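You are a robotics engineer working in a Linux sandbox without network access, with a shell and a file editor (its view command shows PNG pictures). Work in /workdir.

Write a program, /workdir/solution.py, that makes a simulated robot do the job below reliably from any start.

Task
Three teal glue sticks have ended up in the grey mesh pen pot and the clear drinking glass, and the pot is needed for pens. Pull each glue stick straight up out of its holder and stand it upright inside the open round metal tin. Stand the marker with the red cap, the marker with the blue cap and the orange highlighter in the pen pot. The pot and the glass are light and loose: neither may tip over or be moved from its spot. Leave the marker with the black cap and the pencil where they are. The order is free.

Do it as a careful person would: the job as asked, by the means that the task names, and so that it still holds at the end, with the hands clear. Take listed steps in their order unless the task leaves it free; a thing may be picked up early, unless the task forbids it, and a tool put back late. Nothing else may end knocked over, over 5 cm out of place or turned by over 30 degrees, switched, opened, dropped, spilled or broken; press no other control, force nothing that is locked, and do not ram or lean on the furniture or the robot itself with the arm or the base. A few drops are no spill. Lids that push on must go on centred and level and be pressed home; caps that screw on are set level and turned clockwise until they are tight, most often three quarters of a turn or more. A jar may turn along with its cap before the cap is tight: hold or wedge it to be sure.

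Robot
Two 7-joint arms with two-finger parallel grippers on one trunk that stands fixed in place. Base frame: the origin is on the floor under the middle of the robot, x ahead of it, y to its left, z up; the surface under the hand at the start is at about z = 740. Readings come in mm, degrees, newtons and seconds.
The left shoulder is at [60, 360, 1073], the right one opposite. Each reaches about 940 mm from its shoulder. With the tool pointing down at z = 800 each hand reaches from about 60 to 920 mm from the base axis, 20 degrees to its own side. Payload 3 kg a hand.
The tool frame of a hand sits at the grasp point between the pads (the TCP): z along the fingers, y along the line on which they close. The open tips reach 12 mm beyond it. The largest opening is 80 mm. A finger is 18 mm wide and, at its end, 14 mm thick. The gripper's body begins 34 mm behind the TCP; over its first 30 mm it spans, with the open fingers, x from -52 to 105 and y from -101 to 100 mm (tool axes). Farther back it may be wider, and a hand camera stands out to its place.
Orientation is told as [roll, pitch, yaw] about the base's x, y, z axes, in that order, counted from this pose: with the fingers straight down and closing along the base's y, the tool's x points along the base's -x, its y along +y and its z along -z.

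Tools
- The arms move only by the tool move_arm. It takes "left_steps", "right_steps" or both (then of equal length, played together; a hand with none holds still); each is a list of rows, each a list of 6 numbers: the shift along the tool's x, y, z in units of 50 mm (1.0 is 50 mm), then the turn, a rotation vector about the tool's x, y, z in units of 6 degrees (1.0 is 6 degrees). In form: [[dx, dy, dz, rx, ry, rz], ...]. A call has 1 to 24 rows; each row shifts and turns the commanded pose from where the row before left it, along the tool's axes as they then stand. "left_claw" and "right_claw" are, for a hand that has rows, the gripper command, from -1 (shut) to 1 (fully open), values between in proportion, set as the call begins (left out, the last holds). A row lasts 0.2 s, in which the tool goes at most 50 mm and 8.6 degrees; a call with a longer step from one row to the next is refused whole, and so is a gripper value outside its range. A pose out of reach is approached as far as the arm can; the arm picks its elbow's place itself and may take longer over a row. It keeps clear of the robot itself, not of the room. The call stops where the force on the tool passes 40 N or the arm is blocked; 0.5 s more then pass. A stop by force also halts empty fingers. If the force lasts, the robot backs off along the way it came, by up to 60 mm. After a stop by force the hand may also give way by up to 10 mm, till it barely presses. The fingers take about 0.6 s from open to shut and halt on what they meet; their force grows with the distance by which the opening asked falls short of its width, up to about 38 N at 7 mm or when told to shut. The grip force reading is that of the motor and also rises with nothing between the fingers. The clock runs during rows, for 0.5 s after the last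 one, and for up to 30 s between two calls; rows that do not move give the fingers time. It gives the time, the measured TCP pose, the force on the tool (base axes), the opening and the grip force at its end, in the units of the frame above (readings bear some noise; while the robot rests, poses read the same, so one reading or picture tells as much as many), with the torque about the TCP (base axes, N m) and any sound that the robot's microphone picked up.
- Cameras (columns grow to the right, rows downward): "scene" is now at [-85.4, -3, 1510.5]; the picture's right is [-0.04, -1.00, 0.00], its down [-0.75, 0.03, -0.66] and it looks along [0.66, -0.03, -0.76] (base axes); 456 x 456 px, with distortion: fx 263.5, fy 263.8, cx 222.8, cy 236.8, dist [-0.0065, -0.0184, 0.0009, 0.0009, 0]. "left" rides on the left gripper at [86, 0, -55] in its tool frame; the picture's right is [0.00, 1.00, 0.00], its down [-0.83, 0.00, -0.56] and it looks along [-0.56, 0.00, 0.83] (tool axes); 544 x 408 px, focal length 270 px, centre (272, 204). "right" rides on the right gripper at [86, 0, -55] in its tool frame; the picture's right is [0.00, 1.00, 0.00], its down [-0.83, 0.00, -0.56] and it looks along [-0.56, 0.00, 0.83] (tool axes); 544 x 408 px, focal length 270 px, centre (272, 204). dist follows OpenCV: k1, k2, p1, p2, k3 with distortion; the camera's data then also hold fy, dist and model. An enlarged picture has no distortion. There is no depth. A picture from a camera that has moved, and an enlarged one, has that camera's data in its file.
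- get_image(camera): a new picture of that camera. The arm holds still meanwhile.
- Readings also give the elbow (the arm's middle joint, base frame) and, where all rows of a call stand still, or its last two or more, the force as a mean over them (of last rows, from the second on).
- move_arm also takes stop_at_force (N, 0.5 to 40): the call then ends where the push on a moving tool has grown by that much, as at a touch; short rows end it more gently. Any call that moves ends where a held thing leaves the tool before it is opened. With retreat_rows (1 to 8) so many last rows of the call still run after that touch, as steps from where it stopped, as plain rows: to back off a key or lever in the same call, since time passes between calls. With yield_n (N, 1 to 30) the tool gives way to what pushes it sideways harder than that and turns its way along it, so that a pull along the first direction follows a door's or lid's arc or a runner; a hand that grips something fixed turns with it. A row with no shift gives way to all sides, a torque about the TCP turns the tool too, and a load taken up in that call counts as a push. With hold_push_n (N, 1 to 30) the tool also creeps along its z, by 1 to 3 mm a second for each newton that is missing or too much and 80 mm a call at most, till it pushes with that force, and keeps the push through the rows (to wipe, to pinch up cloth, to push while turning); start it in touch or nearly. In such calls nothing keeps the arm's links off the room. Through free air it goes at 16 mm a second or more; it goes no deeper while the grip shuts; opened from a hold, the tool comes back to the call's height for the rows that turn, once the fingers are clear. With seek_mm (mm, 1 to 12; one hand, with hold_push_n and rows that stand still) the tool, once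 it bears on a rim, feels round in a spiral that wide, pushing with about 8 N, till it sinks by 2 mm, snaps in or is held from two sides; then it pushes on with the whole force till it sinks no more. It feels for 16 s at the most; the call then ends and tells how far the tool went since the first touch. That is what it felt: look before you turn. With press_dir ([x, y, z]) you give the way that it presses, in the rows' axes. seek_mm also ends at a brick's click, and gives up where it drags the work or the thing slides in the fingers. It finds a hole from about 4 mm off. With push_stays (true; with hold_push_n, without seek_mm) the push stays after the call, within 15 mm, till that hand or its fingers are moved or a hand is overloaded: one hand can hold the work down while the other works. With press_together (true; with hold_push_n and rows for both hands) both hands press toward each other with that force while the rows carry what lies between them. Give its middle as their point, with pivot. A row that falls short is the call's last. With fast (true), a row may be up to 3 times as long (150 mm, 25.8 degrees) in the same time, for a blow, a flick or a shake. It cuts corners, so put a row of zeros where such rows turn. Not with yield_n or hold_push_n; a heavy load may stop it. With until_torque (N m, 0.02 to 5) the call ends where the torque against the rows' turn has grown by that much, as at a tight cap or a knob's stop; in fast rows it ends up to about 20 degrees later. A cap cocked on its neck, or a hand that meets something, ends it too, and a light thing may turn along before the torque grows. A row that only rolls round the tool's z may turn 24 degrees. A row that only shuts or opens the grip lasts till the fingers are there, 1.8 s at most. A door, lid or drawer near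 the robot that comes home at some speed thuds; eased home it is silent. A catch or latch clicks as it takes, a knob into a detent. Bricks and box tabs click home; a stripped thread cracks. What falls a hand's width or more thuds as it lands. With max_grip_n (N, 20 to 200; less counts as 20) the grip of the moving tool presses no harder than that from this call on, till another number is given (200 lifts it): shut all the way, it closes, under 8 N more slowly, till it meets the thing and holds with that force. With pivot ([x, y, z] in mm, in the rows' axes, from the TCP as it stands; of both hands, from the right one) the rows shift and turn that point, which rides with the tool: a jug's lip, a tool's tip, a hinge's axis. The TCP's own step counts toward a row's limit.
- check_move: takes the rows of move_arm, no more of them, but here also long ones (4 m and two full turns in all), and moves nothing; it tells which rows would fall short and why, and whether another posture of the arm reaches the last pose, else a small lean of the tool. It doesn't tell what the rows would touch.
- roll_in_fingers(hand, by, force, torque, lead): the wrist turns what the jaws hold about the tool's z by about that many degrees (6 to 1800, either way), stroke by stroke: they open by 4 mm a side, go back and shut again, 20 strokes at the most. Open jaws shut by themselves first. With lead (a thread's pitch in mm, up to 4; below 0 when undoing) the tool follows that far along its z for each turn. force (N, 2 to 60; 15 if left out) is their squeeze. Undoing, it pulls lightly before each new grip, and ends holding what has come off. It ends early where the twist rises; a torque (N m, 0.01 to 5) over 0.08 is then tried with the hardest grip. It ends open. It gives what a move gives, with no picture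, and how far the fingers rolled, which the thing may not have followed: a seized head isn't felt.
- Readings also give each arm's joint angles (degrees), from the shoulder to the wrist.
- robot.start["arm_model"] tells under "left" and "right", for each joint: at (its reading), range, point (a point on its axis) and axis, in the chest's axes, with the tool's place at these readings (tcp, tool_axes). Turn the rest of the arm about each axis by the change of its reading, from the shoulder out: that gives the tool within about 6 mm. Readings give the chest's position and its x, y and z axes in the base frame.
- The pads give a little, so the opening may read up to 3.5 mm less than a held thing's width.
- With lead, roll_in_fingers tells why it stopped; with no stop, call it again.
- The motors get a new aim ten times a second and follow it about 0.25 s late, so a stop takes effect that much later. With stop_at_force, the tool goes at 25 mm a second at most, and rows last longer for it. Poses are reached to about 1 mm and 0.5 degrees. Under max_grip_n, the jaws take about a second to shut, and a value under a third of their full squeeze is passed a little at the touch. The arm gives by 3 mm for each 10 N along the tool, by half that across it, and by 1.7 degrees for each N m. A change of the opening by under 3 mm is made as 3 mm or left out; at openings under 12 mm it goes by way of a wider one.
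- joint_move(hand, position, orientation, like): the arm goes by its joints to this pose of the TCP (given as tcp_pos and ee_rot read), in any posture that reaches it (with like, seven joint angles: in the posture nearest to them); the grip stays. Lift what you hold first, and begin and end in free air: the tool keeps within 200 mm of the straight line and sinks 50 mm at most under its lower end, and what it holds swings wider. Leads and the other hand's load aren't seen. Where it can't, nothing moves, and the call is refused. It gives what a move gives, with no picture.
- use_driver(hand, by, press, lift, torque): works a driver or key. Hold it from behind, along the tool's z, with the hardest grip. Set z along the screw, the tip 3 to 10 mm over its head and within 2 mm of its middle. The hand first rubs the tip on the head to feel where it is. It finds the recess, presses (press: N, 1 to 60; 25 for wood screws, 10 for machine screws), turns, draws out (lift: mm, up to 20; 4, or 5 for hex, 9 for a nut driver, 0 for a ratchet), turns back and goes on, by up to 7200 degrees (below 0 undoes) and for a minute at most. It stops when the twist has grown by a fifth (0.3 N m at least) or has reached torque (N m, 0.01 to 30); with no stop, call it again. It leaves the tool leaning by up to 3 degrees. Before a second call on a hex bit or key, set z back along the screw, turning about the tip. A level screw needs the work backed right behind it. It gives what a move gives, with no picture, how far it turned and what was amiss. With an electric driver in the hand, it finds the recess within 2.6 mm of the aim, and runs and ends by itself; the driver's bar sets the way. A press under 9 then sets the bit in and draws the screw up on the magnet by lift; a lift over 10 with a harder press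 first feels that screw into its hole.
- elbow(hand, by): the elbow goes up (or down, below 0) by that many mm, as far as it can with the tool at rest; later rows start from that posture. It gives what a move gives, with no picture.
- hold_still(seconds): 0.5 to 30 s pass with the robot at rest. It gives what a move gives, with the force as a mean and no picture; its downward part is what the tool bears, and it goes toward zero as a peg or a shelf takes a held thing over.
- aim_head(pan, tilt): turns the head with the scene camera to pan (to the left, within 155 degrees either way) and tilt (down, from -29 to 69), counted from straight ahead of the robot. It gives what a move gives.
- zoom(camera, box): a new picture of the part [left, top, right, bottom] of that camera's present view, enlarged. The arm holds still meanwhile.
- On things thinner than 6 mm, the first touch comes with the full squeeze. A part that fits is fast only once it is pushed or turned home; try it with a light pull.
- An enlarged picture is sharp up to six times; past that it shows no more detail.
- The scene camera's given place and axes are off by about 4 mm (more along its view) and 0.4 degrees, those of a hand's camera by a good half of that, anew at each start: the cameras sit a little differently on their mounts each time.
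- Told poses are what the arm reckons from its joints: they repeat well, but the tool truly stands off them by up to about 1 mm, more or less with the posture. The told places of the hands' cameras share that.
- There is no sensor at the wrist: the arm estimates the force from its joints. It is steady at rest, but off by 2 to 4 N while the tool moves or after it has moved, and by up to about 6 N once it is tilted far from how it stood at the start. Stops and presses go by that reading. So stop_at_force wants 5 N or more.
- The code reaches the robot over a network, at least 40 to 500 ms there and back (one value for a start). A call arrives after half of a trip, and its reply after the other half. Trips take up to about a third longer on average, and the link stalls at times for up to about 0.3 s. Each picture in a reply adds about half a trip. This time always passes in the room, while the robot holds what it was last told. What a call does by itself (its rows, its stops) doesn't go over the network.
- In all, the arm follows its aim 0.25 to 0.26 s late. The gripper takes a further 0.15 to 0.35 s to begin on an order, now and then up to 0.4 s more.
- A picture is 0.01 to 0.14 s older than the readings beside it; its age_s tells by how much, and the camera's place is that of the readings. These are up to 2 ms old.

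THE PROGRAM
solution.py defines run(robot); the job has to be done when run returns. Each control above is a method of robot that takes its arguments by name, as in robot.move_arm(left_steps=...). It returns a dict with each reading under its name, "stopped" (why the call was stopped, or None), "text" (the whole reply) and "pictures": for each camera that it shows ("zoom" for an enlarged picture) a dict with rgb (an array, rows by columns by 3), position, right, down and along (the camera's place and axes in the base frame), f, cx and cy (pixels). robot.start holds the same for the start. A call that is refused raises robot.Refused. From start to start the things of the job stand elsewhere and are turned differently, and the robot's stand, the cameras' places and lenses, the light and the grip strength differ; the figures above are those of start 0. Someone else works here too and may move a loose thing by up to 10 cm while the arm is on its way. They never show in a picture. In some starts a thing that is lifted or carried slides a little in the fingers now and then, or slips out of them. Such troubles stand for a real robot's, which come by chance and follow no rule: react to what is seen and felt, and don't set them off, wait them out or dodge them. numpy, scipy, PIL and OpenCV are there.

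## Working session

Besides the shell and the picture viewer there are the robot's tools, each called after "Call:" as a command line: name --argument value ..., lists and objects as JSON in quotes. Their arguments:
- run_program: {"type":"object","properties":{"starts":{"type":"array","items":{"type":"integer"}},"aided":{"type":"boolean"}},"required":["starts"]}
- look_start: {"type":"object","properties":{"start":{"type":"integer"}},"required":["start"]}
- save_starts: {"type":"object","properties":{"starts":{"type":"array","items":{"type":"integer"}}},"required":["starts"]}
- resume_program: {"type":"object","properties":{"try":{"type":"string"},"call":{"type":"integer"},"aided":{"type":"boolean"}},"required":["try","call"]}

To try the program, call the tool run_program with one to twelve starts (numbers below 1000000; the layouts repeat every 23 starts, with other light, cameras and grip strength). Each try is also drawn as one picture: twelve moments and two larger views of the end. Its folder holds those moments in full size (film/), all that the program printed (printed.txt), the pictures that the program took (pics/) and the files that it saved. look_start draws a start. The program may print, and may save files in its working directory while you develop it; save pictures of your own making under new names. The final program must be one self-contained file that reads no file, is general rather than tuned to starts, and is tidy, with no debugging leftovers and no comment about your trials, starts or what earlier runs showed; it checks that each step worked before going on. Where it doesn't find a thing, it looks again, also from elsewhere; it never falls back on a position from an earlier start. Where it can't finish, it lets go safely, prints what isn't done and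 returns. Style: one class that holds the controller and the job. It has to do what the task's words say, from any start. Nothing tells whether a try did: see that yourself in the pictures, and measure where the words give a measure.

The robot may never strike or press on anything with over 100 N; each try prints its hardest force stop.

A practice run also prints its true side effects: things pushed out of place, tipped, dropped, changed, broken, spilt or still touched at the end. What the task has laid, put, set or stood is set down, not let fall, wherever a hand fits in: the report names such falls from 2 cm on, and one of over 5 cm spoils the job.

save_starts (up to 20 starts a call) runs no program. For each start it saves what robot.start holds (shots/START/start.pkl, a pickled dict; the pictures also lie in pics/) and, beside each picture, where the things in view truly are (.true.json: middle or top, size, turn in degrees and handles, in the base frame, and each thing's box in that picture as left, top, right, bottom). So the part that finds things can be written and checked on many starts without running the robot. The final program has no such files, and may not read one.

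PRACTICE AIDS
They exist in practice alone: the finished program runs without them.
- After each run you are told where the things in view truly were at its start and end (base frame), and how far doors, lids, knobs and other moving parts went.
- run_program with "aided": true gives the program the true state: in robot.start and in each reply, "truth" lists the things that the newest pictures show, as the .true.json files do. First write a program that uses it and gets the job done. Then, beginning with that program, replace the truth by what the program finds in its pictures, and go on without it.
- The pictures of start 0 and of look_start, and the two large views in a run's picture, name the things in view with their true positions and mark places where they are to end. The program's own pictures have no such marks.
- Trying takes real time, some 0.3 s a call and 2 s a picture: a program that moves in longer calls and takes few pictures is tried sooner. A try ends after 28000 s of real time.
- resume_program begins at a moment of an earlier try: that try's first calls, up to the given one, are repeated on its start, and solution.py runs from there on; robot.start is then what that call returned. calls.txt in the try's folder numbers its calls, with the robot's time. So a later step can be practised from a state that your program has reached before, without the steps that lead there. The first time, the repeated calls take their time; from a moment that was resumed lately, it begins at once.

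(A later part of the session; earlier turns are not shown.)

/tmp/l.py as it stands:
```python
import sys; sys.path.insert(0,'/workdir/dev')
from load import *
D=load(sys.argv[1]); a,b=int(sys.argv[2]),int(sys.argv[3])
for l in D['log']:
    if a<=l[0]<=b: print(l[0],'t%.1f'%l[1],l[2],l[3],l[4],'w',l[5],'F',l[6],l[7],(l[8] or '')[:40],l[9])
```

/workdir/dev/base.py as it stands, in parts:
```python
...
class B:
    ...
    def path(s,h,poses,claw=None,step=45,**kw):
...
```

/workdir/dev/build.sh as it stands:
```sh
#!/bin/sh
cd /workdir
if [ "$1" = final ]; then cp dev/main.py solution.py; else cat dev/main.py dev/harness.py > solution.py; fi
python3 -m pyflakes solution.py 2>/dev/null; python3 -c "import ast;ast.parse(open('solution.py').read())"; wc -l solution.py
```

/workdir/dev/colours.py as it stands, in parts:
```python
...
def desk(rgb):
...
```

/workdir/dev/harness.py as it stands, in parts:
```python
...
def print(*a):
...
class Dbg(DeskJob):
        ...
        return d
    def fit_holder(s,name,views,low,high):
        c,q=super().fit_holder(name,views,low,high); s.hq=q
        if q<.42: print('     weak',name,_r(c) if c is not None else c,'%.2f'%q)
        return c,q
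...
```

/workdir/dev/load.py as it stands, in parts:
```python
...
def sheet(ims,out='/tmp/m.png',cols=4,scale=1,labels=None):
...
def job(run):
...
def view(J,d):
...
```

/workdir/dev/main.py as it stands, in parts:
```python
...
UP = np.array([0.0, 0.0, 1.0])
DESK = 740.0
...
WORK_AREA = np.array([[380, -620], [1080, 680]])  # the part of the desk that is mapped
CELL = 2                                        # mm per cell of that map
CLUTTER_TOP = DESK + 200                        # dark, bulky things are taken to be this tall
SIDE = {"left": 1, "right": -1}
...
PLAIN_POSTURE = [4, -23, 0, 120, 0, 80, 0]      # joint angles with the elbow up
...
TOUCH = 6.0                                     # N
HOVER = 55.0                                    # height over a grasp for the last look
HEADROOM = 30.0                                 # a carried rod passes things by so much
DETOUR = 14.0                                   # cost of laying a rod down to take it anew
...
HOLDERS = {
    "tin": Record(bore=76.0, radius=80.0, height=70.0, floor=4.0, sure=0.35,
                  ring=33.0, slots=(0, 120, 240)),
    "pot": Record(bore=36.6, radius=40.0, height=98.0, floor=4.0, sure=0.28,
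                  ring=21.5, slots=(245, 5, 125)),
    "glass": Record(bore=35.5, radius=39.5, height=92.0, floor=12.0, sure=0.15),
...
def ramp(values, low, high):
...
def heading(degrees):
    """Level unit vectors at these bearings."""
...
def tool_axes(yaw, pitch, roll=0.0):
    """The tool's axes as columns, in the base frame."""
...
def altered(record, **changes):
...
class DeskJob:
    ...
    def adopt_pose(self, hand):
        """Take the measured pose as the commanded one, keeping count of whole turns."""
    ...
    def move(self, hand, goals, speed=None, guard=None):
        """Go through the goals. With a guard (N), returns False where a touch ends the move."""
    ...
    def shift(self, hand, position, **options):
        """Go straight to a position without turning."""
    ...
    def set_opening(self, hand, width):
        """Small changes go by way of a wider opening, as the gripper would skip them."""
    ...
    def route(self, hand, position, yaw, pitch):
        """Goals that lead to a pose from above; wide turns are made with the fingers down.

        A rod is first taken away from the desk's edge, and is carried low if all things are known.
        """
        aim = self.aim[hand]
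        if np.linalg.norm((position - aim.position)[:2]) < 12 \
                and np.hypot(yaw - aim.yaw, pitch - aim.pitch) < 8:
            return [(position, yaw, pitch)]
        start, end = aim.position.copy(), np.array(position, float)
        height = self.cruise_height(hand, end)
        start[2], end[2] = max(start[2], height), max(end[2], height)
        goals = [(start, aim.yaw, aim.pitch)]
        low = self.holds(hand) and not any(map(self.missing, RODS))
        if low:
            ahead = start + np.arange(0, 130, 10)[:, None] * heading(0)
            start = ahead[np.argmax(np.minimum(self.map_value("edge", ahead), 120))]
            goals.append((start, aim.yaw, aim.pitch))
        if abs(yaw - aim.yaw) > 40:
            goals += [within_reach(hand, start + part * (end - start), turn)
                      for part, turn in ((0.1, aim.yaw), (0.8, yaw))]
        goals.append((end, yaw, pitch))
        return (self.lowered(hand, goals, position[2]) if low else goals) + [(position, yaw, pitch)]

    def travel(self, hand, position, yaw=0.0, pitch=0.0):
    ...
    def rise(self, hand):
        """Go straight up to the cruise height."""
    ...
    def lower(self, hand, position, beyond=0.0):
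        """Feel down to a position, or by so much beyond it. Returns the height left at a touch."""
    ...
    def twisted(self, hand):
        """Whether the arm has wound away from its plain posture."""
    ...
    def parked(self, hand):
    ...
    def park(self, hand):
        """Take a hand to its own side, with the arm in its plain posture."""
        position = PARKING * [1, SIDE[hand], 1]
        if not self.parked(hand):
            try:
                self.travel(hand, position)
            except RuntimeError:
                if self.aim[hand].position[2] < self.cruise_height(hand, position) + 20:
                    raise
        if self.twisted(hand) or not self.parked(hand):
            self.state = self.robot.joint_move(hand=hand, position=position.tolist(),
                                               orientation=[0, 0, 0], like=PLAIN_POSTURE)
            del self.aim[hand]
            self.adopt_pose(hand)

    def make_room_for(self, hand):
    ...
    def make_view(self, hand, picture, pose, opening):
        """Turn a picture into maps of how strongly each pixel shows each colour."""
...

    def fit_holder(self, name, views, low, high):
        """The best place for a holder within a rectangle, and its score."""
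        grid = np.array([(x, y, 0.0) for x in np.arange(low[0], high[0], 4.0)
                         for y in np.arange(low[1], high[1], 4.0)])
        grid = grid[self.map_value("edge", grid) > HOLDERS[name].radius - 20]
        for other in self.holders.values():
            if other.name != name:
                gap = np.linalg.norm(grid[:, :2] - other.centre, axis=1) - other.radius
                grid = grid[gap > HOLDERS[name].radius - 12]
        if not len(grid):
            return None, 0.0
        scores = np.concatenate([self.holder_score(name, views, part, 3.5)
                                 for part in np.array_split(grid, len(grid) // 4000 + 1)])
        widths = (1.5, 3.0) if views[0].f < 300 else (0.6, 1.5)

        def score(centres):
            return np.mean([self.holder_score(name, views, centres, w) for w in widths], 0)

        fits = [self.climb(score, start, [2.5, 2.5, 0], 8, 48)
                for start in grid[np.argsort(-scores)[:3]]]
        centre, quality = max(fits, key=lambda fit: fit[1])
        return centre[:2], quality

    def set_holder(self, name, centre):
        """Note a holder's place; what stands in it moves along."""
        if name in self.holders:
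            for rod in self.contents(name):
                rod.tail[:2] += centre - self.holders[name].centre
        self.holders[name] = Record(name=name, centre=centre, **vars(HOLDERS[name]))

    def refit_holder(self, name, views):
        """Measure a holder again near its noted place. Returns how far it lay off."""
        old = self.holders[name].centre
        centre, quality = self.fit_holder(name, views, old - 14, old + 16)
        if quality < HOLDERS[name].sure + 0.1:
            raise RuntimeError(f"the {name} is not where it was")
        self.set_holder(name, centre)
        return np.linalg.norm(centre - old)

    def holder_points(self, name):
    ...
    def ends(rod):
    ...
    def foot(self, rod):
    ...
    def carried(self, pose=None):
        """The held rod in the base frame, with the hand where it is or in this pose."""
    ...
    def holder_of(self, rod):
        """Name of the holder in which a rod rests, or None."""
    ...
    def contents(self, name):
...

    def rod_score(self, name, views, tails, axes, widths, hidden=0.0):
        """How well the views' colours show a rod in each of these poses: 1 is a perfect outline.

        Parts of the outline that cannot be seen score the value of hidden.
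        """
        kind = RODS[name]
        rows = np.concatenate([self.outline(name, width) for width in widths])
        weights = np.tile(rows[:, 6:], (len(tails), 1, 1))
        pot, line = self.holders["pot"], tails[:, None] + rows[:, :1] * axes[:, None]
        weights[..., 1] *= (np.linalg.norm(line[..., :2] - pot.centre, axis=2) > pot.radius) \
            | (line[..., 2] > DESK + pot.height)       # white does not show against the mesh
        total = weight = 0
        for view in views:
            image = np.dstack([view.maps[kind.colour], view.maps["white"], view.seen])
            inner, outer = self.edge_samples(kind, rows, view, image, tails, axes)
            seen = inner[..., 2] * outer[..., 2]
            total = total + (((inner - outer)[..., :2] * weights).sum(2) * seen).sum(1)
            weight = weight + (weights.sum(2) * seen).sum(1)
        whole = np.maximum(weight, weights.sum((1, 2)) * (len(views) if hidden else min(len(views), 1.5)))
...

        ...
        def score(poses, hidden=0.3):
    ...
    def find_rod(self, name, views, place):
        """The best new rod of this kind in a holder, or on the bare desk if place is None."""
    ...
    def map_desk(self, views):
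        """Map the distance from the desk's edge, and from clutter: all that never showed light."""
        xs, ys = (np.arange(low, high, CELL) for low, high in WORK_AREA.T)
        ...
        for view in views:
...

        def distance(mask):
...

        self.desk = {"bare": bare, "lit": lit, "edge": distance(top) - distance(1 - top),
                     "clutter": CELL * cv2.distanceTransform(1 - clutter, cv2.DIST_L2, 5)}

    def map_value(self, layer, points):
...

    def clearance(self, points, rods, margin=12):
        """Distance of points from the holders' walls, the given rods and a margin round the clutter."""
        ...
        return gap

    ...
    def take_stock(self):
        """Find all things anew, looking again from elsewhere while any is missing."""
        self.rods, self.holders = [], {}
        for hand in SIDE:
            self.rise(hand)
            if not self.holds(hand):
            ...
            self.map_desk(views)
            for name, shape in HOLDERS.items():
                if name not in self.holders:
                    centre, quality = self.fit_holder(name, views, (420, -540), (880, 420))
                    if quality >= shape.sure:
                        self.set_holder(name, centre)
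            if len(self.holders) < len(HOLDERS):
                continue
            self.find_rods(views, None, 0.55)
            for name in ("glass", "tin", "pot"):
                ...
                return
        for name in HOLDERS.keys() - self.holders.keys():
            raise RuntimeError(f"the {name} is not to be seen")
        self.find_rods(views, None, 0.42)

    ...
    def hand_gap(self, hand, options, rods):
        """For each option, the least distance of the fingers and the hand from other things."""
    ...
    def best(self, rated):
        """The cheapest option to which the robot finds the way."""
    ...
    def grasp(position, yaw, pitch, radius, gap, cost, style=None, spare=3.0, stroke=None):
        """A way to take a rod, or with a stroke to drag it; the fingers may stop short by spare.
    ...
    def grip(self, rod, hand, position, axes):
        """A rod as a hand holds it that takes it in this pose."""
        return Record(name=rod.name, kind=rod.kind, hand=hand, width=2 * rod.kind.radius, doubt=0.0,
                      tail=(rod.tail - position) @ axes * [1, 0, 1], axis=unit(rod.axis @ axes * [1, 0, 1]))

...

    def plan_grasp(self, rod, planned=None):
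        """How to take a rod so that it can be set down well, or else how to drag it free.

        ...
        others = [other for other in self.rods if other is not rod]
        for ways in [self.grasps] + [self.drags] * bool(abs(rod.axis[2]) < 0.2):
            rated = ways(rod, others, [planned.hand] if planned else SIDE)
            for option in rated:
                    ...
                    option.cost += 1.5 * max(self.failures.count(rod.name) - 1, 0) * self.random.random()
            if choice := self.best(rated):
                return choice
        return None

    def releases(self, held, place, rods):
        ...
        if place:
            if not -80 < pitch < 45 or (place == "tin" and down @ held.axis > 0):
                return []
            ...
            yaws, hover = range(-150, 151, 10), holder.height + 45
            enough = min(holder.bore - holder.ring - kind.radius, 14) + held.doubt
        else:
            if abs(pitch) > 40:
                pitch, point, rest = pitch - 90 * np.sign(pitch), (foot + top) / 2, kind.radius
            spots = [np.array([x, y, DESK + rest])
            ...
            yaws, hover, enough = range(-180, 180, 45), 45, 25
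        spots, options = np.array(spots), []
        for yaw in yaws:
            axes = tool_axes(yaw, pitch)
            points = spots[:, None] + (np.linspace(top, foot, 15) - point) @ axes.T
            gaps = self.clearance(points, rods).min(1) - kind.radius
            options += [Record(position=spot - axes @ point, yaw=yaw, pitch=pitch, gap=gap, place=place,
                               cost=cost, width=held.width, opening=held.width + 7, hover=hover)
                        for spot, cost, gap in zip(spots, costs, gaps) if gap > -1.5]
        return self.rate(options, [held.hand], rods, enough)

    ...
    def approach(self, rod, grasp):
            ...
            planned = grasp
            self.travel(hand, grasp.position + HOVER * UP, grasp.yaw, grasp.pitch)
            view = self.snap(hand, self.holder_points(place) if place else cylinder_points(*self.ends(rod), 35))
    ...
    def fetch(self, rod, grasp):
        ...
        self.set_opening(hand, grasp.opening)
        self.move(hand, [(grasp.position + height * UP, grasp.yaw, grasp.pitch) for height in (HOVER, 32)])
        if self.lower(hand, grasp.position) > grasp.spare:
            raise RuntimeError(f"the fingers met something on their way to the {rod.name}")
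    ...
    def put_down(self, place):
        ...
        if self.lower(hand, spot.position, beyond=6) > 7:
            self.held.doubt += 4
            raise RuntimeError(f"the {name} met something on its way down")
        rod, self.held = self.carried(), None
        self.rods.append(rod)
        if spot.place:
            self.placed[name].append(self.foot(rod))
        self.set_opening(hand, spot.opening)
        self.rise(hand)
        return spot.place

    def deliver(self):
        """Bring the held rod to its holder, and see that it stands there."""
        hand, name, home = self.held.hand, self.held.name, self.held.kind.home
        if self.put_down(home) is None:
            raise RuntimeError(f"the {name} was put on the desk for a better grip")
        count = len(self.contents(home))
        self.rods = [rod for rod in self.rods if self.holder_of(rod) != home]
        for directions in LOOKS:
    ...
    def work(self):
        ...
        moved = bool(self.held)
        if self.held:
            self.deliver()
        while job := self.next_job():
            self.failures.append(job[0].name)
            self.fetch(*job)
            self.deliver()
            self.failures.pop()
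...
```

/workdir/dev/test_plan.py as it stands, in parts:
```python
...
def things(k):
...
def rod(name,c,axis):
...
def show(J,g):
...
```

```bash
cd /workdir/dev; python3 /tmp/l.py 022_start57 243 262; sed -n 244,256p ../runs/022_start57/calls.txt; cat > /tmp/v.py <<'E'
import sys; sys.path.insert(0,'/workdir/dev')
from load import *
import main as M
ims=[]
for run in ('022_start57','019_start49','019_start55','019_start60'):
    J,D=job(run); J.desk=None
    J.map_desk([J.make_view(d['hand'],d['pic'],d['pose'],d['w']) for d in D['shots'][:4]])
    b=J.desk['bare'].astype(np.uint8)
    c=cv2.morphologyEx(b,cv2.MORPH_CLOSE,np.ones((2,2)))
    dist=2*cv2.distanceTransform(c,cv2.DIST_L2,5)
    im=np.dstack([b*120+(dist>25)*120,b*120+(dist>25)*120,b*120]).astype(np.uint8)[::-1,::-1]
    ims.append(im)
sheet(ims,cols=2)
E
python3 /tmp/v.py
```

```text
243 t550.8 right [547.0, -128.8, 852.8] [-0.4, -61.5, 70.5] w 23.7 F [0.2, -0.4, 2.6] [-60, 73, 71, 144, 17, -11, -107] stopped in row 6 (right hand): the force [281.0, -591.0, 1140.8]
244 t552.5 right [546.2, -128.8, 852.7] [-0.2, -61.3, 70.4] w 23.7 F [-1.2, -1.5, 4.9] [-60, 73, 71, 144, 17, -11, -106] stopped in row 4 (right hand): the force [281.0, -591.0, 1142.0]
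245 t555.4 right [546.9, -129.5, 983.2] [0.6, -61.2, 70.1] w 23.7 F [-0.3, 0.0, 1.9] [-70, 56, 89, 148, 22, -2, -92]  [226.0, -581.0, 1247.0]
247 t564.4 right [494.7, -339.0, 1077.0] [0.0, 0.3, 0.3] w 23.7 F [-1.3, 1.8, 0.2] [-123, 31, 131, 137, -25, 66, 23]  [49.8, -490.9, 1372.1]
248 t566.3 right [481.7, -391.2, 1099.6] [0.1, 0.3, 0.3] w 23.7 F [-1.0, -1.0, 0.7] [-128, 36, 132, 137, -27, 72, 18]  [21.0, -509.0, 1360.9]
244 552.5 s move_arm
245 555.4 s move_arm
246 558.7 s joint_move
247 564.4 s move_arm
248 566.3 s move_arm
```

View /tmp/m.png

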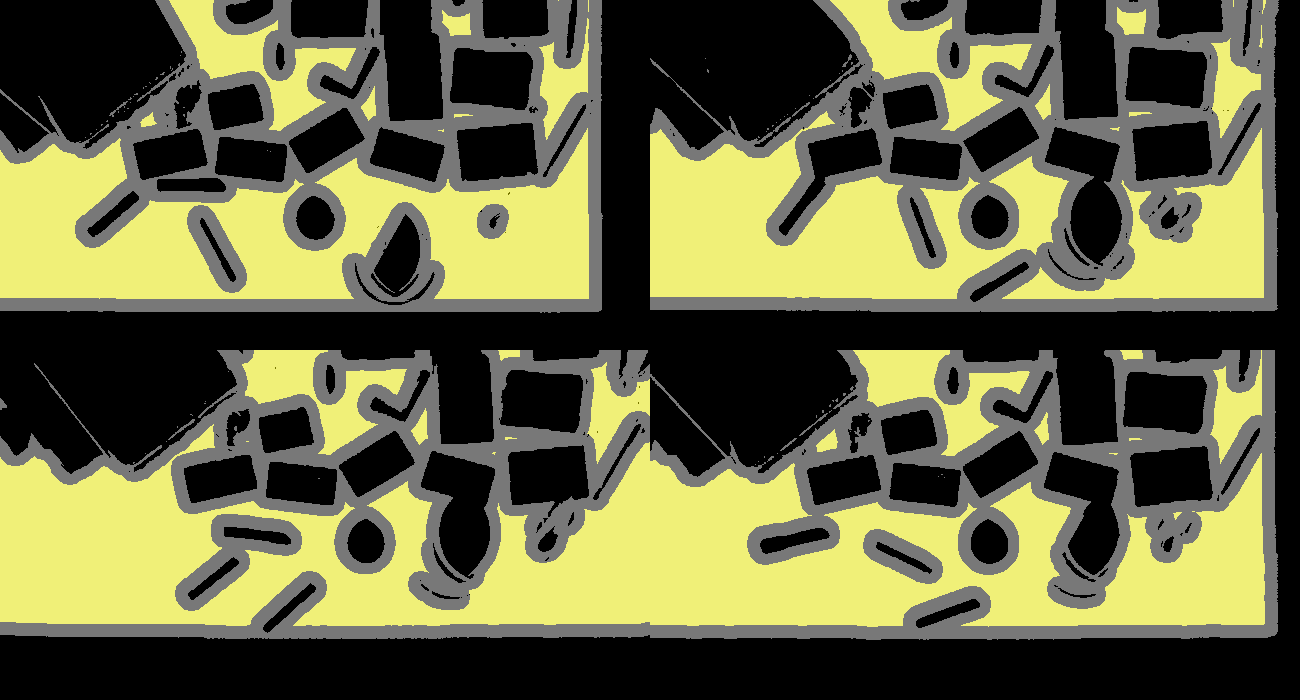

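```bash
cd /workdir/dev; python3 - <<'E'
s=open('main.py').read()
def rep(a,b,n=1):
    global s
    assert s.count(a)==n,(s.count(a),a)
    s=s.replace(a,b)
# tin threshold
rep('floor=4.0, sure=0.35,','floor=4.0, sure=0.27,')
# park: a refused change of posture is no reason to stop
rep('''        if self.twisted(hand) or not self.parked(hand):
            self.state = self.robot.joint_move(hand=hand, position=position.tolist(),
                                               orientation=[0, 0, 0], like=PLAIN_POSTURE)
            del self.aim[hand]
            self.adopt_pose(hand)
''','''        if self.parked(hand) and not self.twisted(hand):
            return
        try:
            self.state = self.robot.joint_move(hand=hand, position=position.tolist(),
                                               orientation=[0, 0, 0], like=PLAIN_POSTURE)
        except self.robot.Refused:
            if not self.parked(hand):
                raise
        del self.aim[hand]
        self.adopt_pose(hand)
''')
# occlusion
rep('''    def rod_score(self, name, views, tails, axes, widths, hidden=0.0):''','''    def in_sight(self, view, points):
        """Whether points do not lie behind the tin or the pot, as seen from a view's camera."""
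        way, free = view.position - points, True
        for holder in (self.holders["tin"], self.holders["pot"]):
            offset = holder.centre - points[..., :2]
            to_rim = np.maximum(DESK + holder.height - points[..., 2], 0) / np.maximum(way[..., 2], 1)
            nearest = (offset * way[..., :2]).sum(-1) / (way[..., :2] ** 2).sum(-1)
            passing = offset - np.clip(nearest, 0, to_rim)[..., None] * way[..., :2]
            free &= (np.linalg.norm(passing, axis=-1) > holder.radius) \\
                | (np.linalg.norm(offset, axis=-1) < holder.radius)
        return free

    def rod_score(self, name, views, tails, axes, widths, hidden=0.0):''')
rep('''            seen = inner[..., 2] * outer[..., 2]
            total = total + (((inner - outer)''','''            seen = inner[..., 2] * outer[..., 2] * self.in_sight(view, line)
            total = total + (((inner - outer)''')
# bare desk layer
rep('''        """Map the distance from the desk's edge, and from clutter: all that never showed light."""''',
'''        """Map the distances from the desk's edge, from all that lies on the desk, and from clutter:
        what never showed light."""''')
rep('''"edge": distance(top) - distance(1 - top),
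''','''"edge": distance(top) - distance(1 - top),
                     "free": distance(cv2.medianBlur(bare.astype(np.uint8), 3)),
''')
# releases
rep('''            if not -80 < pitch < 45 or''','''            if not -80 < pitch < 60 or''')
rep('''kind.radius, 14) + held.doubt''','''kind.radius, 14) + 4 * len(held.bumps)''')
rep('''            if abs(pitch) > 40:
''','''            if not -40 < pitch < 65:
''')
rep('''        spots, options = np.array(spots), []
        for yaw in yaws:
            axes = tool_axes(yaw, pitch)
            points = spots[:, None] + (np.linspace(top, foot, 15) - point) @ axes.T
            gaps = self.clearance(points, rods).min(1) - kind.radius
            options += [Record(position=spot - axes @ point, yaw=yaw, pitch=pitch, gap=gap, place=place,
                               cost=cost, width=held.width, opening=held.width + 7, hover=hover)
                        for spot, cost, gap in zip(spots, costs, gaps) if gap > -1.5]
''','''        spots, costs, options = np.array(spots), np.array(costs), []
        for bump in held.bumps:
            costs += 10 * ramp(np.linalg.norm(spots - bump, axis=1), 4 * kind.radius, 0)
        for yaw in yaws:
            axes = tool_axes(yaw, pitch)
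            points = spots[:, None] + (np.linspace(top, foot, 15) - point) @ axes.T
            gaps = self.clearance(points, rods).min(1) - kind.radius
            covered = (not place) * ramp(self.map_value("free", points).min(1), 25, 5)
            options += [Record(position=spot - axes @ point, yaw=yaw, pitch=pitch, gap=gap, place=place,
                               spot=spot, cost=cost, width=held.width, opening=held.width + 7, hover=hover)
                        for spot, cost, gap in zip(spots, costs + 12 * covered, gaps) if gap > -1.5]
''')
rep('''width=2 * rod.kind.radius, doubt=0.0,''','''width=2 * rod.kind.radius, bumps=[],''')
rep('''            self.held.doubt += 4
''','''            self.held.bumps.append(spot.spot)
''')
# hover height
rep('''    def plan_grasp(self, rod, planned=None):''','''    def hover_height(self, grasp, others):
        """The least height over a grasp at which the wide open hand is well clear of all things."""
        heights = HOVER + np.arange(0, 90, 12)
        gaps = self.hand_gap(grasp.hand, [altered(grasp, position=grasp.position + height * UP, opening=80)
                                          for height in heights], others)
        return heights[np.argmax(gaps >= min(SWOOP + 2, gaps.max() - 3))]

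    def plan_grasp(self, rod, planned=None):''')
rep('''        for ways in [self.grasps] + [self.drags] * bool(abs(rod.axis[2]) < 0.2):
''','''        loose = abs(rod.axis[2]) < 0.2 and not self.holder_of(rod)
        for ways in (self.grasps, self.drags) if loose else (self.grasps,):
''')
rep('''            if choice := self.best(rated):
                return choice
''','''            if choice := self.best(rated):
                return altered(choice, hover=self.hover_height(choice, others))
''')
rep('''            self.travel(hand, grasp.position + HOVER * UP, grasp.yaw, grasp.pitch)''','''            self.travel(hand, grasp.position + grasp.hover * UP, grasp.yaw, grasp.pitch)''')
rep('''        self.move(hand, [(grasp.position + height * UP, grasp.yaw, grasp.pitch) for height in (HOVER, 32)])''',
'''        self.move(hand, [(grasp.position + height * UP, grasp.yaw, grasp.pitch)
                         for height in (grasp.hover, grasp.hover - SWOOP)])''')
rep('''HOVER = 55.0                                    # height over a grasp for the last look
''','''HOVER = 55.0                                    # least height over a grasp for the last look
SWOOP = 23.0                                    # so far the hand goes down from there before it feels
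''')
open('main.py','w').write(s)
E
cat test_see.py; cat test_land.py
```

```text
import sys,copy,time,numpy as np
from load import *
import main as M
NM={'glue stick':'glue stick','highlighter':'highlighter','red marker':'marker pen','blue marker':'marker pen'}
RUNS=['010_start0']+['011_start%d'%i for i in (1,2,4,7,10,15,18,21)]
def tr(rod,truth):
    mid=rod.tail+rod.kind.length/2*rod.axis
    T=[t for t in truth if t['name']==NM[rod.name] and 'centre' in t]
    if not T: return None,None
    t=min(T,key=lambda t:np.linalg.norm(mid-t['centre'])); return t,mid-t['centre']
def fetch_cases(run):
    J,D=job(run); S=D['shots']
    for i,d in enumerate(S):
        if d['tag']!='fetch' or (i+1<len(S) and S[i+1]['tag']=='fetch'): continue
        restore(J,d)
        if not J.rods: continue
        rod=min(J.rods,key=lambda r:min(np.linalg.norm((e-d['pose'][0])[:2]) for e in J.ends(r)))
        place=J.holder_of(rod); side=[]
        if place:
            prev=[p for p in S[:i] if (p['tag']=='fetch' and p is S[i-1]) or p['tag']=='inspect '+place]
            side=[view(J,prev[-1])]
        v=view(J,d)
        rod=min(J.rods,key=lambda r:min(np.linalg.norm((e-d['pose'][0])[:2]) for e in J.ends(r)))
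        yield J,d,rod,place,v,side
if __name__=='__main__':
  for run in (sys.argv[1:] or RUNS):
    for J,d,rod,place,v,side in fetch_cases(run):
        if not place: continue
        o=f"{run[4:]} #{d['n']} {place} {rod.name[:4]}"
        for vs in ([v],[v]+side):
            r=copy.deepcopy(rod); keep=J.rods; J.rods=[r if x is rod else x for x in keep]
            try: J.refit_rod(r,vs); t,e=tr(r,d['truth']); o+=f" | e{e[:2].round(1)} lean {np.degrees(np.arccos(abs(r.axis[2]))):.0f}/{t['tilt']}"
            except RuntimeError as x: o+=' | FAIL'
            J.rods=keep
        print(o,flush=True)
from test_plan import *
import time
from collections import Counter
UP=M.UP
rng=np.random.default_rng(int(sys.argv[1]))
C=Counter()
for trial in range(int(sys.argv[2])):
    k=int(rng.integers(23)); J,T=setup(k); pot=J.holders['pot'].centre; tin=J.holders['tin'].centre
    trial=trial%2 if len(sys.argv)>3 else trial; name=['red marker','highlighter','glue stick'][trial%3]; kind=M.RODS[name]
    fixed=[NS(name='glue stick',kind=M.RODS['glue stick'],tail=np.array([*tin,744])+33*M.heading(a),axis=UP) for a in ((0,120,240) if trial%3<2 else (0,))]
    if trial%3<2: fixed.append(NS(name='blue marker',kind=M.RODS['blue marker'],tail=np.array([*pot,744])+21*M.heading(245),axis=UP))
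    while 1:
        c=[pot,pot,tin][trial%3] if rng.random()<.7 else pot
        r=rod(name,[*(c+rng.uniform(-150,150,2)),740+kind.radius],M.heading(rng.uniform(0,360)))
        P=np.linspace(*J.ends(r),20); g=J.clearance(P,[]).min()-kind.radius
        if len(sys.argv)>3 and np.mean(J.ends(r),0)[1]<pot[1]-10: continue
        if 0<g<35 and J.holder_of(r) is None and J.map_value('edge',P).min()>0 and all(np.linalg.norm(P[:,:2]-h.centre,axis=1).min()>h.radius for h in J.holders.values()): break
    o=f"L{k} {name[:4]} {(np.mean(J.ends(r),0)[:2]-pot).round()} az{M.bearing(r.axis):.0f} gap{g:.0f}:"; res='loop'
    for step in range(6):
        J.rods=fixed+[r]; J.failures=[name]*step
        g=J.plan_grasp(r)
        if g is None: o+=' NONE'; res='none'; break
        if g.stroke is not None:
            o+=f' drag({g.hand[0]} y{g.yaw:.0f} p{g.pitch:.0f} g{g.gap:.1f} {g.stroke[:2].round()})'
            r.tail=r.tail+.95*g.stroke; continue
        grab(J,r,g); s=J.plan_release(kind.home)
        o+=f' grasp({g.hand[0]} p{g.pitch} g{g.gap:.1f})'
        if s: o+=' HOME'; res='home%d'%step; J.held=None; break
        s=J.plan_release(None)
        if not s: o+=' NOLAY'; res='nolay'; break
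        drop(J,s); r=J.rods[-1]; o+=f' lay{(s.position[:2]-pot).round()}'
    C[name[:4],res]+=1
    if res not in('home0',): print(o,flush=True)
print(sorted(C.items()))
```

```bash
cd /workdir/dev; python3 - <<'E'
s=open('main.py').read()
def rep(a,b,n=1):
    global s
    assert s.count(a)==n,(s.count(a),a)
    s=s.replace(a,b)
rep('''    def fit_holder(self, name, views, low, high):
        """The best place for a holder within a rectangle, and its score."""''','''    def fit_holder(self, name, views, low, high, others=()):
        """The best place for a holder within a rectangle, clear of other holders, and its score."""''')
rep('''        for other in self.holders.values():
            if other.name != name:
                gap = np.linalg.norm(grid[:, :2] - other.centre, axis=1) - other.radius
                grid = grid[gap > HOLDERS[name].radius - 12]
''','''        for other in others:
            gap = np.linalg.norm(grid[:, :2] - other.centre, axis=1) - other.radius
            grid = grid[gap > HOLDERS[name].radius - 12]
''')
rep('''    def set_holder(self, name, centre):
        """Note a holder's place; what stands in it moves along."""
        if name in self.holders:
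            for rod in self.contents(name):
                rod.tail[:2] += centre - self.holders[name].centre
        self.holders[name] = Record(name=name, centre=centre, **vars(HOLDERS[name]))

    def refit_holder(self, name, views):
        """Measure a holder again near its noted place. Returns how far it lay off."""''','''    def find_holders(self, views):
        """Note the holders anew from wide views, if they all show. Returns whether they do."""
        found = {}
        for name, shape in HOLDERS.items():
            centre, quality = self.fit_holder(name, views, *HOLDER_AREA, found.values())
            if quality < shape.sure:
                return False
            found[name] = altered(shape, name=name, centre=centre)
        self.holders = found
        return True

    def refit_holder(self, name, views):
        """Measure a holder again near its noted place, with what is in it. Returns how far it lay off."""''')
rep('''        self.set_holder(name, centre)
        return np.linalg.norm(centre - old)
''','''        for rod in self.contents(name):
            rod.tail[:2] += centre - old
        self.holders[name].centre = centre
        return np.linalg.norm(centre - old)
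''')
rep('''CELL = 2  ''','''HOLDER_AREA = (420, -540), (880, 420)           # the part of it in which a hand can work in a holder
CELL = 2  ''')
rep('''        self.rods, self.holders = [], {}
        for hand in SIDE:
            self.rise(hand)''','''        self.rods, found = [], False
        for hand in SIDE:
            self.rise(hand)''')
rep('''            for name, shape in HOLDERS.items():
                if name not in self.holders:
                    centre, quality = self.fit_holder(name, views, (420, -540), (880, 420))
                    if quality >= shape.sure:
                        self.set_holder(name, centre)
            if len(self.holders) < len(HOLDERS):
                continue
''','''            found = found or self.find_holders(views)
            if not found:
                continue
''')
rep('''        for name in HOLDERS.keys() - self.holders.keys():
            raise RuntimeError(f"the {name} is not to be seen")
''','''        if not found:
            raise RuntimeError("the tin, the pot and the glass are not all to be seen")
''')
rep('''            ahead = start + np.arange(0, 130, 10)[:, None] * heading(0)
            start = ahead[np.argmax(np.minimum(self.map_value("edge", ahead), 120))]
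''','''            start = self.inland(start)
''')
rep('''    def clearance(self, points, rods, margin=12):''','''    def inland(self, position):
        """The nearest place ahead of a position that is well over the desk."""
        ahead = position + np.arange(0, 200, 10)[:, None] * heading(0)
        return ahead[np.argmax(np.minimum(self.map_value("edge", ahead), 120))]

    def clearance(self, points, rods, margin=12):''')
rep('''        rod, self.held = self.carried(), None
        self.rods.append(rod)
        if spot.place:
            self.placed[name].append(self.foot(rod))
        self.set_opening(hand, spot.opening)
        self.rise(hand)
        return spot.place
''','''        if spot.place:
            self.placed[name].append(self.foot(self.carried()))
        self.let_go()
        return spot.place

    def let_go(self):
        """Open the fingers a little, and leave the rod where it is."""
        held = self.held
        self.rods.append(self.carried())
        self.held = None
        self.set_opening(held.hand, held.width + RELEASE)
        self.rise(held.hand)
''')
rep('opening=held.width + 7, hover=hover)','opening=held.width + RELEASE, hover=hover)')
rep('''HEADROOM = 30.0 ''','''RELEASE = 7.0                                   # so far the fingers open to leave a rod
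HEADROOM = 30.0 ''')
rep('''                if self.held:
                    self.lower(hand, self.aim[hand].position * [1, 1, 0] + DESK * UP)
                    self.rods.append(self.carried())
                    self.held = None
                    self.set_opening(hand, 40)
''','''                if self.held:
                    self.rise(hand)
                    self.shift(hand, self.inland(self.aim[hand].position))
                    self.lower(hand, self.aim[hand].position * [1, 1, 0] + DESK * UP)
                    self.let_go()
''')
open('main.py','w').write(s)
h=open('harness.py').read()
h=h.replace('''    def fit_holder(s,name,views,low,high):
        c,q=super().fit_holder(name,views,low,high); s.hq=q''','''    def fit_holder(s,name,*a):
        c,q=super().fit_holder(name,*a); s.hq=q''')
open('harness.py','w').write(h)
E
grep -n "set_holder\|doubt" *.py | grep -v "^main_"; cat test_plan.py | head -40
```

```text
test_plan.py:21:        J.set_holder(n,np.array(([t['centre'][:2] for t in T if t['name']==h]+[pot+[-10,-350]])[0],float))
test_plan.py:31:    J.held=NS(name=r.name,kind=r.kind,hand=g.hand,axis=M.unit(r.axis@axes*[1,0,1]),tail=(r.tail-g.position)@axes*[1,0,1],doubt=0,width=2*r.kind.radius)
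import json,pickle,sys,glob,numpy as np,cv2
import main as M
from types import SimpleNamespace as NS
from load import load
from load import job
_J,_D=job('019_start46'); _J.desk=None; _J.map_desk([_J.make_view(d['hand'],d['pic'],d['pose'],d['w']) for d in _D['shots'][:4]]); DESK0=_J.desk
def things(k):
    T={}
    for f in glob.glob(f'/workdir/shots/{k}/pics/*.true.json'):
        for t in json.load(open(f))['things']:
            if 'centre' in t: T[(t['name'],tuple(t['centre']))]=t
    return list(T.values())
def setup(k):
    st=pickle.load(open(f'/workdir/shots/{k}/start.pkl','rb'))
    J=M.DeskJob(NS(start=st)); J.reaches=lambda *a:True; J.plan_release=lambda p:J.best(J.releases(J.held,p,J.rods) if p else J.lay_downs()); J.route=lambda *a:[]; J.make_room_for=lambda h:None
    T=things(k)
    pot=np.array([t for t in T if t['name']=='pen pot'][0]['centre'][:2])
    sh=((pot-[740,-50])/M.CELL).astype(int)
    J.desk={'edge':np.minimum(np.arange(380,1080,2)[:,None]-(pot[0]-185),200.)+0*DESK0['edge'],'clutter':__import__('scipy.ndimage').ndimage.shift(DESK0['clutter'],sh,order=0,mode='nearest')}
    for n,h in (('pot','pen pot'),('tin','cable tin'),('glass','tumbler')):
        J.set_holder(n,np.array(([t['centre'][:2] for t in T if t['name']==h]+[pot+[-10,-350]])[0],float))
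    return J,T
def rod(name,c,axis):
    k=M.RODS[name]; return NS(name=name,kind=k,tail=np.array(c,float)-k.length/2*axis,axis=axis)
def show(J,g):
    if g is None: return 'NONE'
    a=M.arm_shape(g.hand,g.position,M.tool_axes(g.yaw,g.pitch))
    return f"{g.hand[0]} y{g.yaw:.0f} p{g.pitch:.0f} gap{g.gap:.1f} c{g.cost:.1f} L{a.length:.0f} b{a.bend:.0f} t{a.turn:.0f}"
def grab(J,r,g):
    axes=M.tool_axes(g.yaw,g.pitch); J.rods=[o for o in J.rods if o is not r]
    J.held=NS(name=r.name,kind=r.kind,hand=g.hand,axis=M.unit(r.axis@axes*[1,0,1]),tail=(r.tail-g.position)@axes*[1,0,1],doubt=0,width=2*r.kind.radius)
def drop(J,s):
    axes=M.tool_axes(s.yaw,s.pitch); h=J.held
    J.rods.append(NS(name=h.name,kind=h.kind,tail=s.position+axes@h.tail,axis=axes@h.axis)); J.held=None
if __name__=='__main__':
  S=[]
  import os
  if os.environ.get('SL'): M.HOLDERS['pot'].slots=eval(os.environ['SL'])
  for k in (map(int,sys.argv[1:]) if len(sys.argv)>1 else range(23)):
    J,T=setup(k)
```

```bash
cd /workdir/dev; python3 - <<'E'
s=open('test_plan.py').read()
s=s.replace("J.set_holder(n,np.array(([t['centre'][:2] for t in T if t['name']==h]+[pot+[-10,-350]])[0],float))","J.holders[n]=M.altered(M.HOLDERS[n],name=n,centre=np.array(([t['centre'][:2] for t in T if t['name']==h]+[pot+[-10,-350]])[0],float))")
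s=s.replace("doubt=0,","bumps=[],")
s=s.replace("J.desk={'edge'","J.desk={'free':np.where(np.arange(380,1080,2)[:,None]<pot[0]+70,50.,0)+0*DESK0['edge'],'edge'")
s=s.replace('gap{g.gap:.1f} c','h{g.hover:.0f} gap{g.gap:.1f} c')
open('test_plan.py','w').write(s)
E
cat > /tmp/v.py <<'E'
import sys; sys.path.insert(0,'/workdir/dev')
from load import *
import main as M, time
for run,pos in (('022_start46',(747,-301,752)),('022_start53',(748,-145,752))):
    J,D=job(run)
    S=[d for d in D['shots'] if d['tag']=='survey'][-12:]
    for k in (0,4,8):
        V=[J.make_view(d['hand'],d['pic'],d['pose'],d['w']) for d in S[k:k+4]]
        J.map_desk(V); J.rods=[]; J.find_holders(V); t=time.time()
        r=J.find_rod('glue stick',V,None)
        print(run,k,np.mean(J.ends(r),0).round(),r.axis.round(2),'%.2f'%r.quality,'%.1fs'%(time.time()-t))
E
python3 /tmp/v.py; python3 test_plan.py 0 1 2 3 2>&1 | cut -c1-250
```

```text
022_start46 0 [ 746. -299.  752.] [0.61 0.79 0.  ] 0.57 1.3s
022_start46 4 [ 837. -451.  752.] [0.07 1.   0.  ] 0.26 1.2s
022_start46 8 [ 832. -388.  752.] [ 0.25 -0.97  0.  ] 0.25 1.4s
022_start53 0 [ 750. -145.  752.] [ 0.51 -0.86  0.  ] 0.59 1.4s
022_start53 4 [ 753. -149.  752.] [ 0.51 -0.86  0.  ] 0.60 1.3s
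022_start53 8 [ 752. -148.  752.] [ 0.51 -0.86  0.  ] 0.65 1.3s
0 pot [740. -50.] 3 printer
   red [652.  79.] az-124: l y56 p30 h55 gap12.0 c1.8 L625 b57 t48  ->  l y-80 p-60 h143 gap6.4 c0.9 L636 b44 t-124
   red [710. 292.] az7: l y7 p22 h55 gap12.0 c4.1 L701 b80 t9  ->  l y-80 p-68 h143 gap6.4 c1.4 L649 b52 t-128
   hig [599. 368.] az81: l y81 p30 h55 gap12.0 c3.1 L523 b47 t37  ->  l y-70 p-60 h143 gap5.9 c2.3 L608 b38 t-131
1 pot [690.  50.] 3 printer
   red [559.  76.] az-131: l y-131 p30 h55 gap12.0 c2.1 L510 b38 t-45  ->  l y-80 p-60 h143 gap6.4 c0.8 L563 b49 t-136
   red [608. 226.] az88: l y88 p30 h55 gap12.0 c2.3 L500 b38 t44  ->  l y-90 p-60 h143 gap6.4 c0.9 L604 b59 t-131
   hig [649. 388.] az39: l y39 p22 h55 gap12.0 c2.6 L623 b62 t23  ->  l y-70 p-68 h143 gap6.5 c1.0 L535 b52 t-147
2 pot [740. -50.] 3 printer
   hig [682.  66.] az82: l y82 p30 h55 gap12.0 c2.7 L597 b42 t61  ->  l y-80 p-60 h143 gap5.9 c1.7 L636 b44 t-124
   red [779.  71.] az-73: l y107 p30 h55 gap12.0 c3.6 L632 b33 t82  ->  l y-90 p-60 h143 gap6.4 c1.3 L671 b56 t-118
   red [672. 314.] az-47: l y-47 p30 h55 gap12.0 c1.8 L662 b74 t-27  ->  l y-80 p-60 h143 gap6.4 c0.8 L620 b46 t-127
3 pot [640.   0.] 3 printer
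   red [516. -18.] az122: r y122 p30 h55 gap12.0 c1.9 L539 b47 t-41  ->  r y120 p-60 h143 gap6.4 c1.0 L621 b78 t-135
   hig [619. 134.] az-159: l y21 p30 h55 gap12.0 c2.5 L653 b73 t26  ->  l y-90 p-60 h143 gap5.9 c1.7 L574 b55 t-134
   red [662. 370.] az-37: l y-37 p22 h127 gap8.2 c4.1 L631 b63 t-24  ->  l y-70 p-68 h143 gap6.4 c0.7 L509 b50 t-151
[5.9 5.9 6.4 6.4] [1.  1.4 1.7 2.3]
```

```bash
cd /workdir/dev; cp main.py main_023.py; ./build.sh
```

```text
1518 solution.py
```

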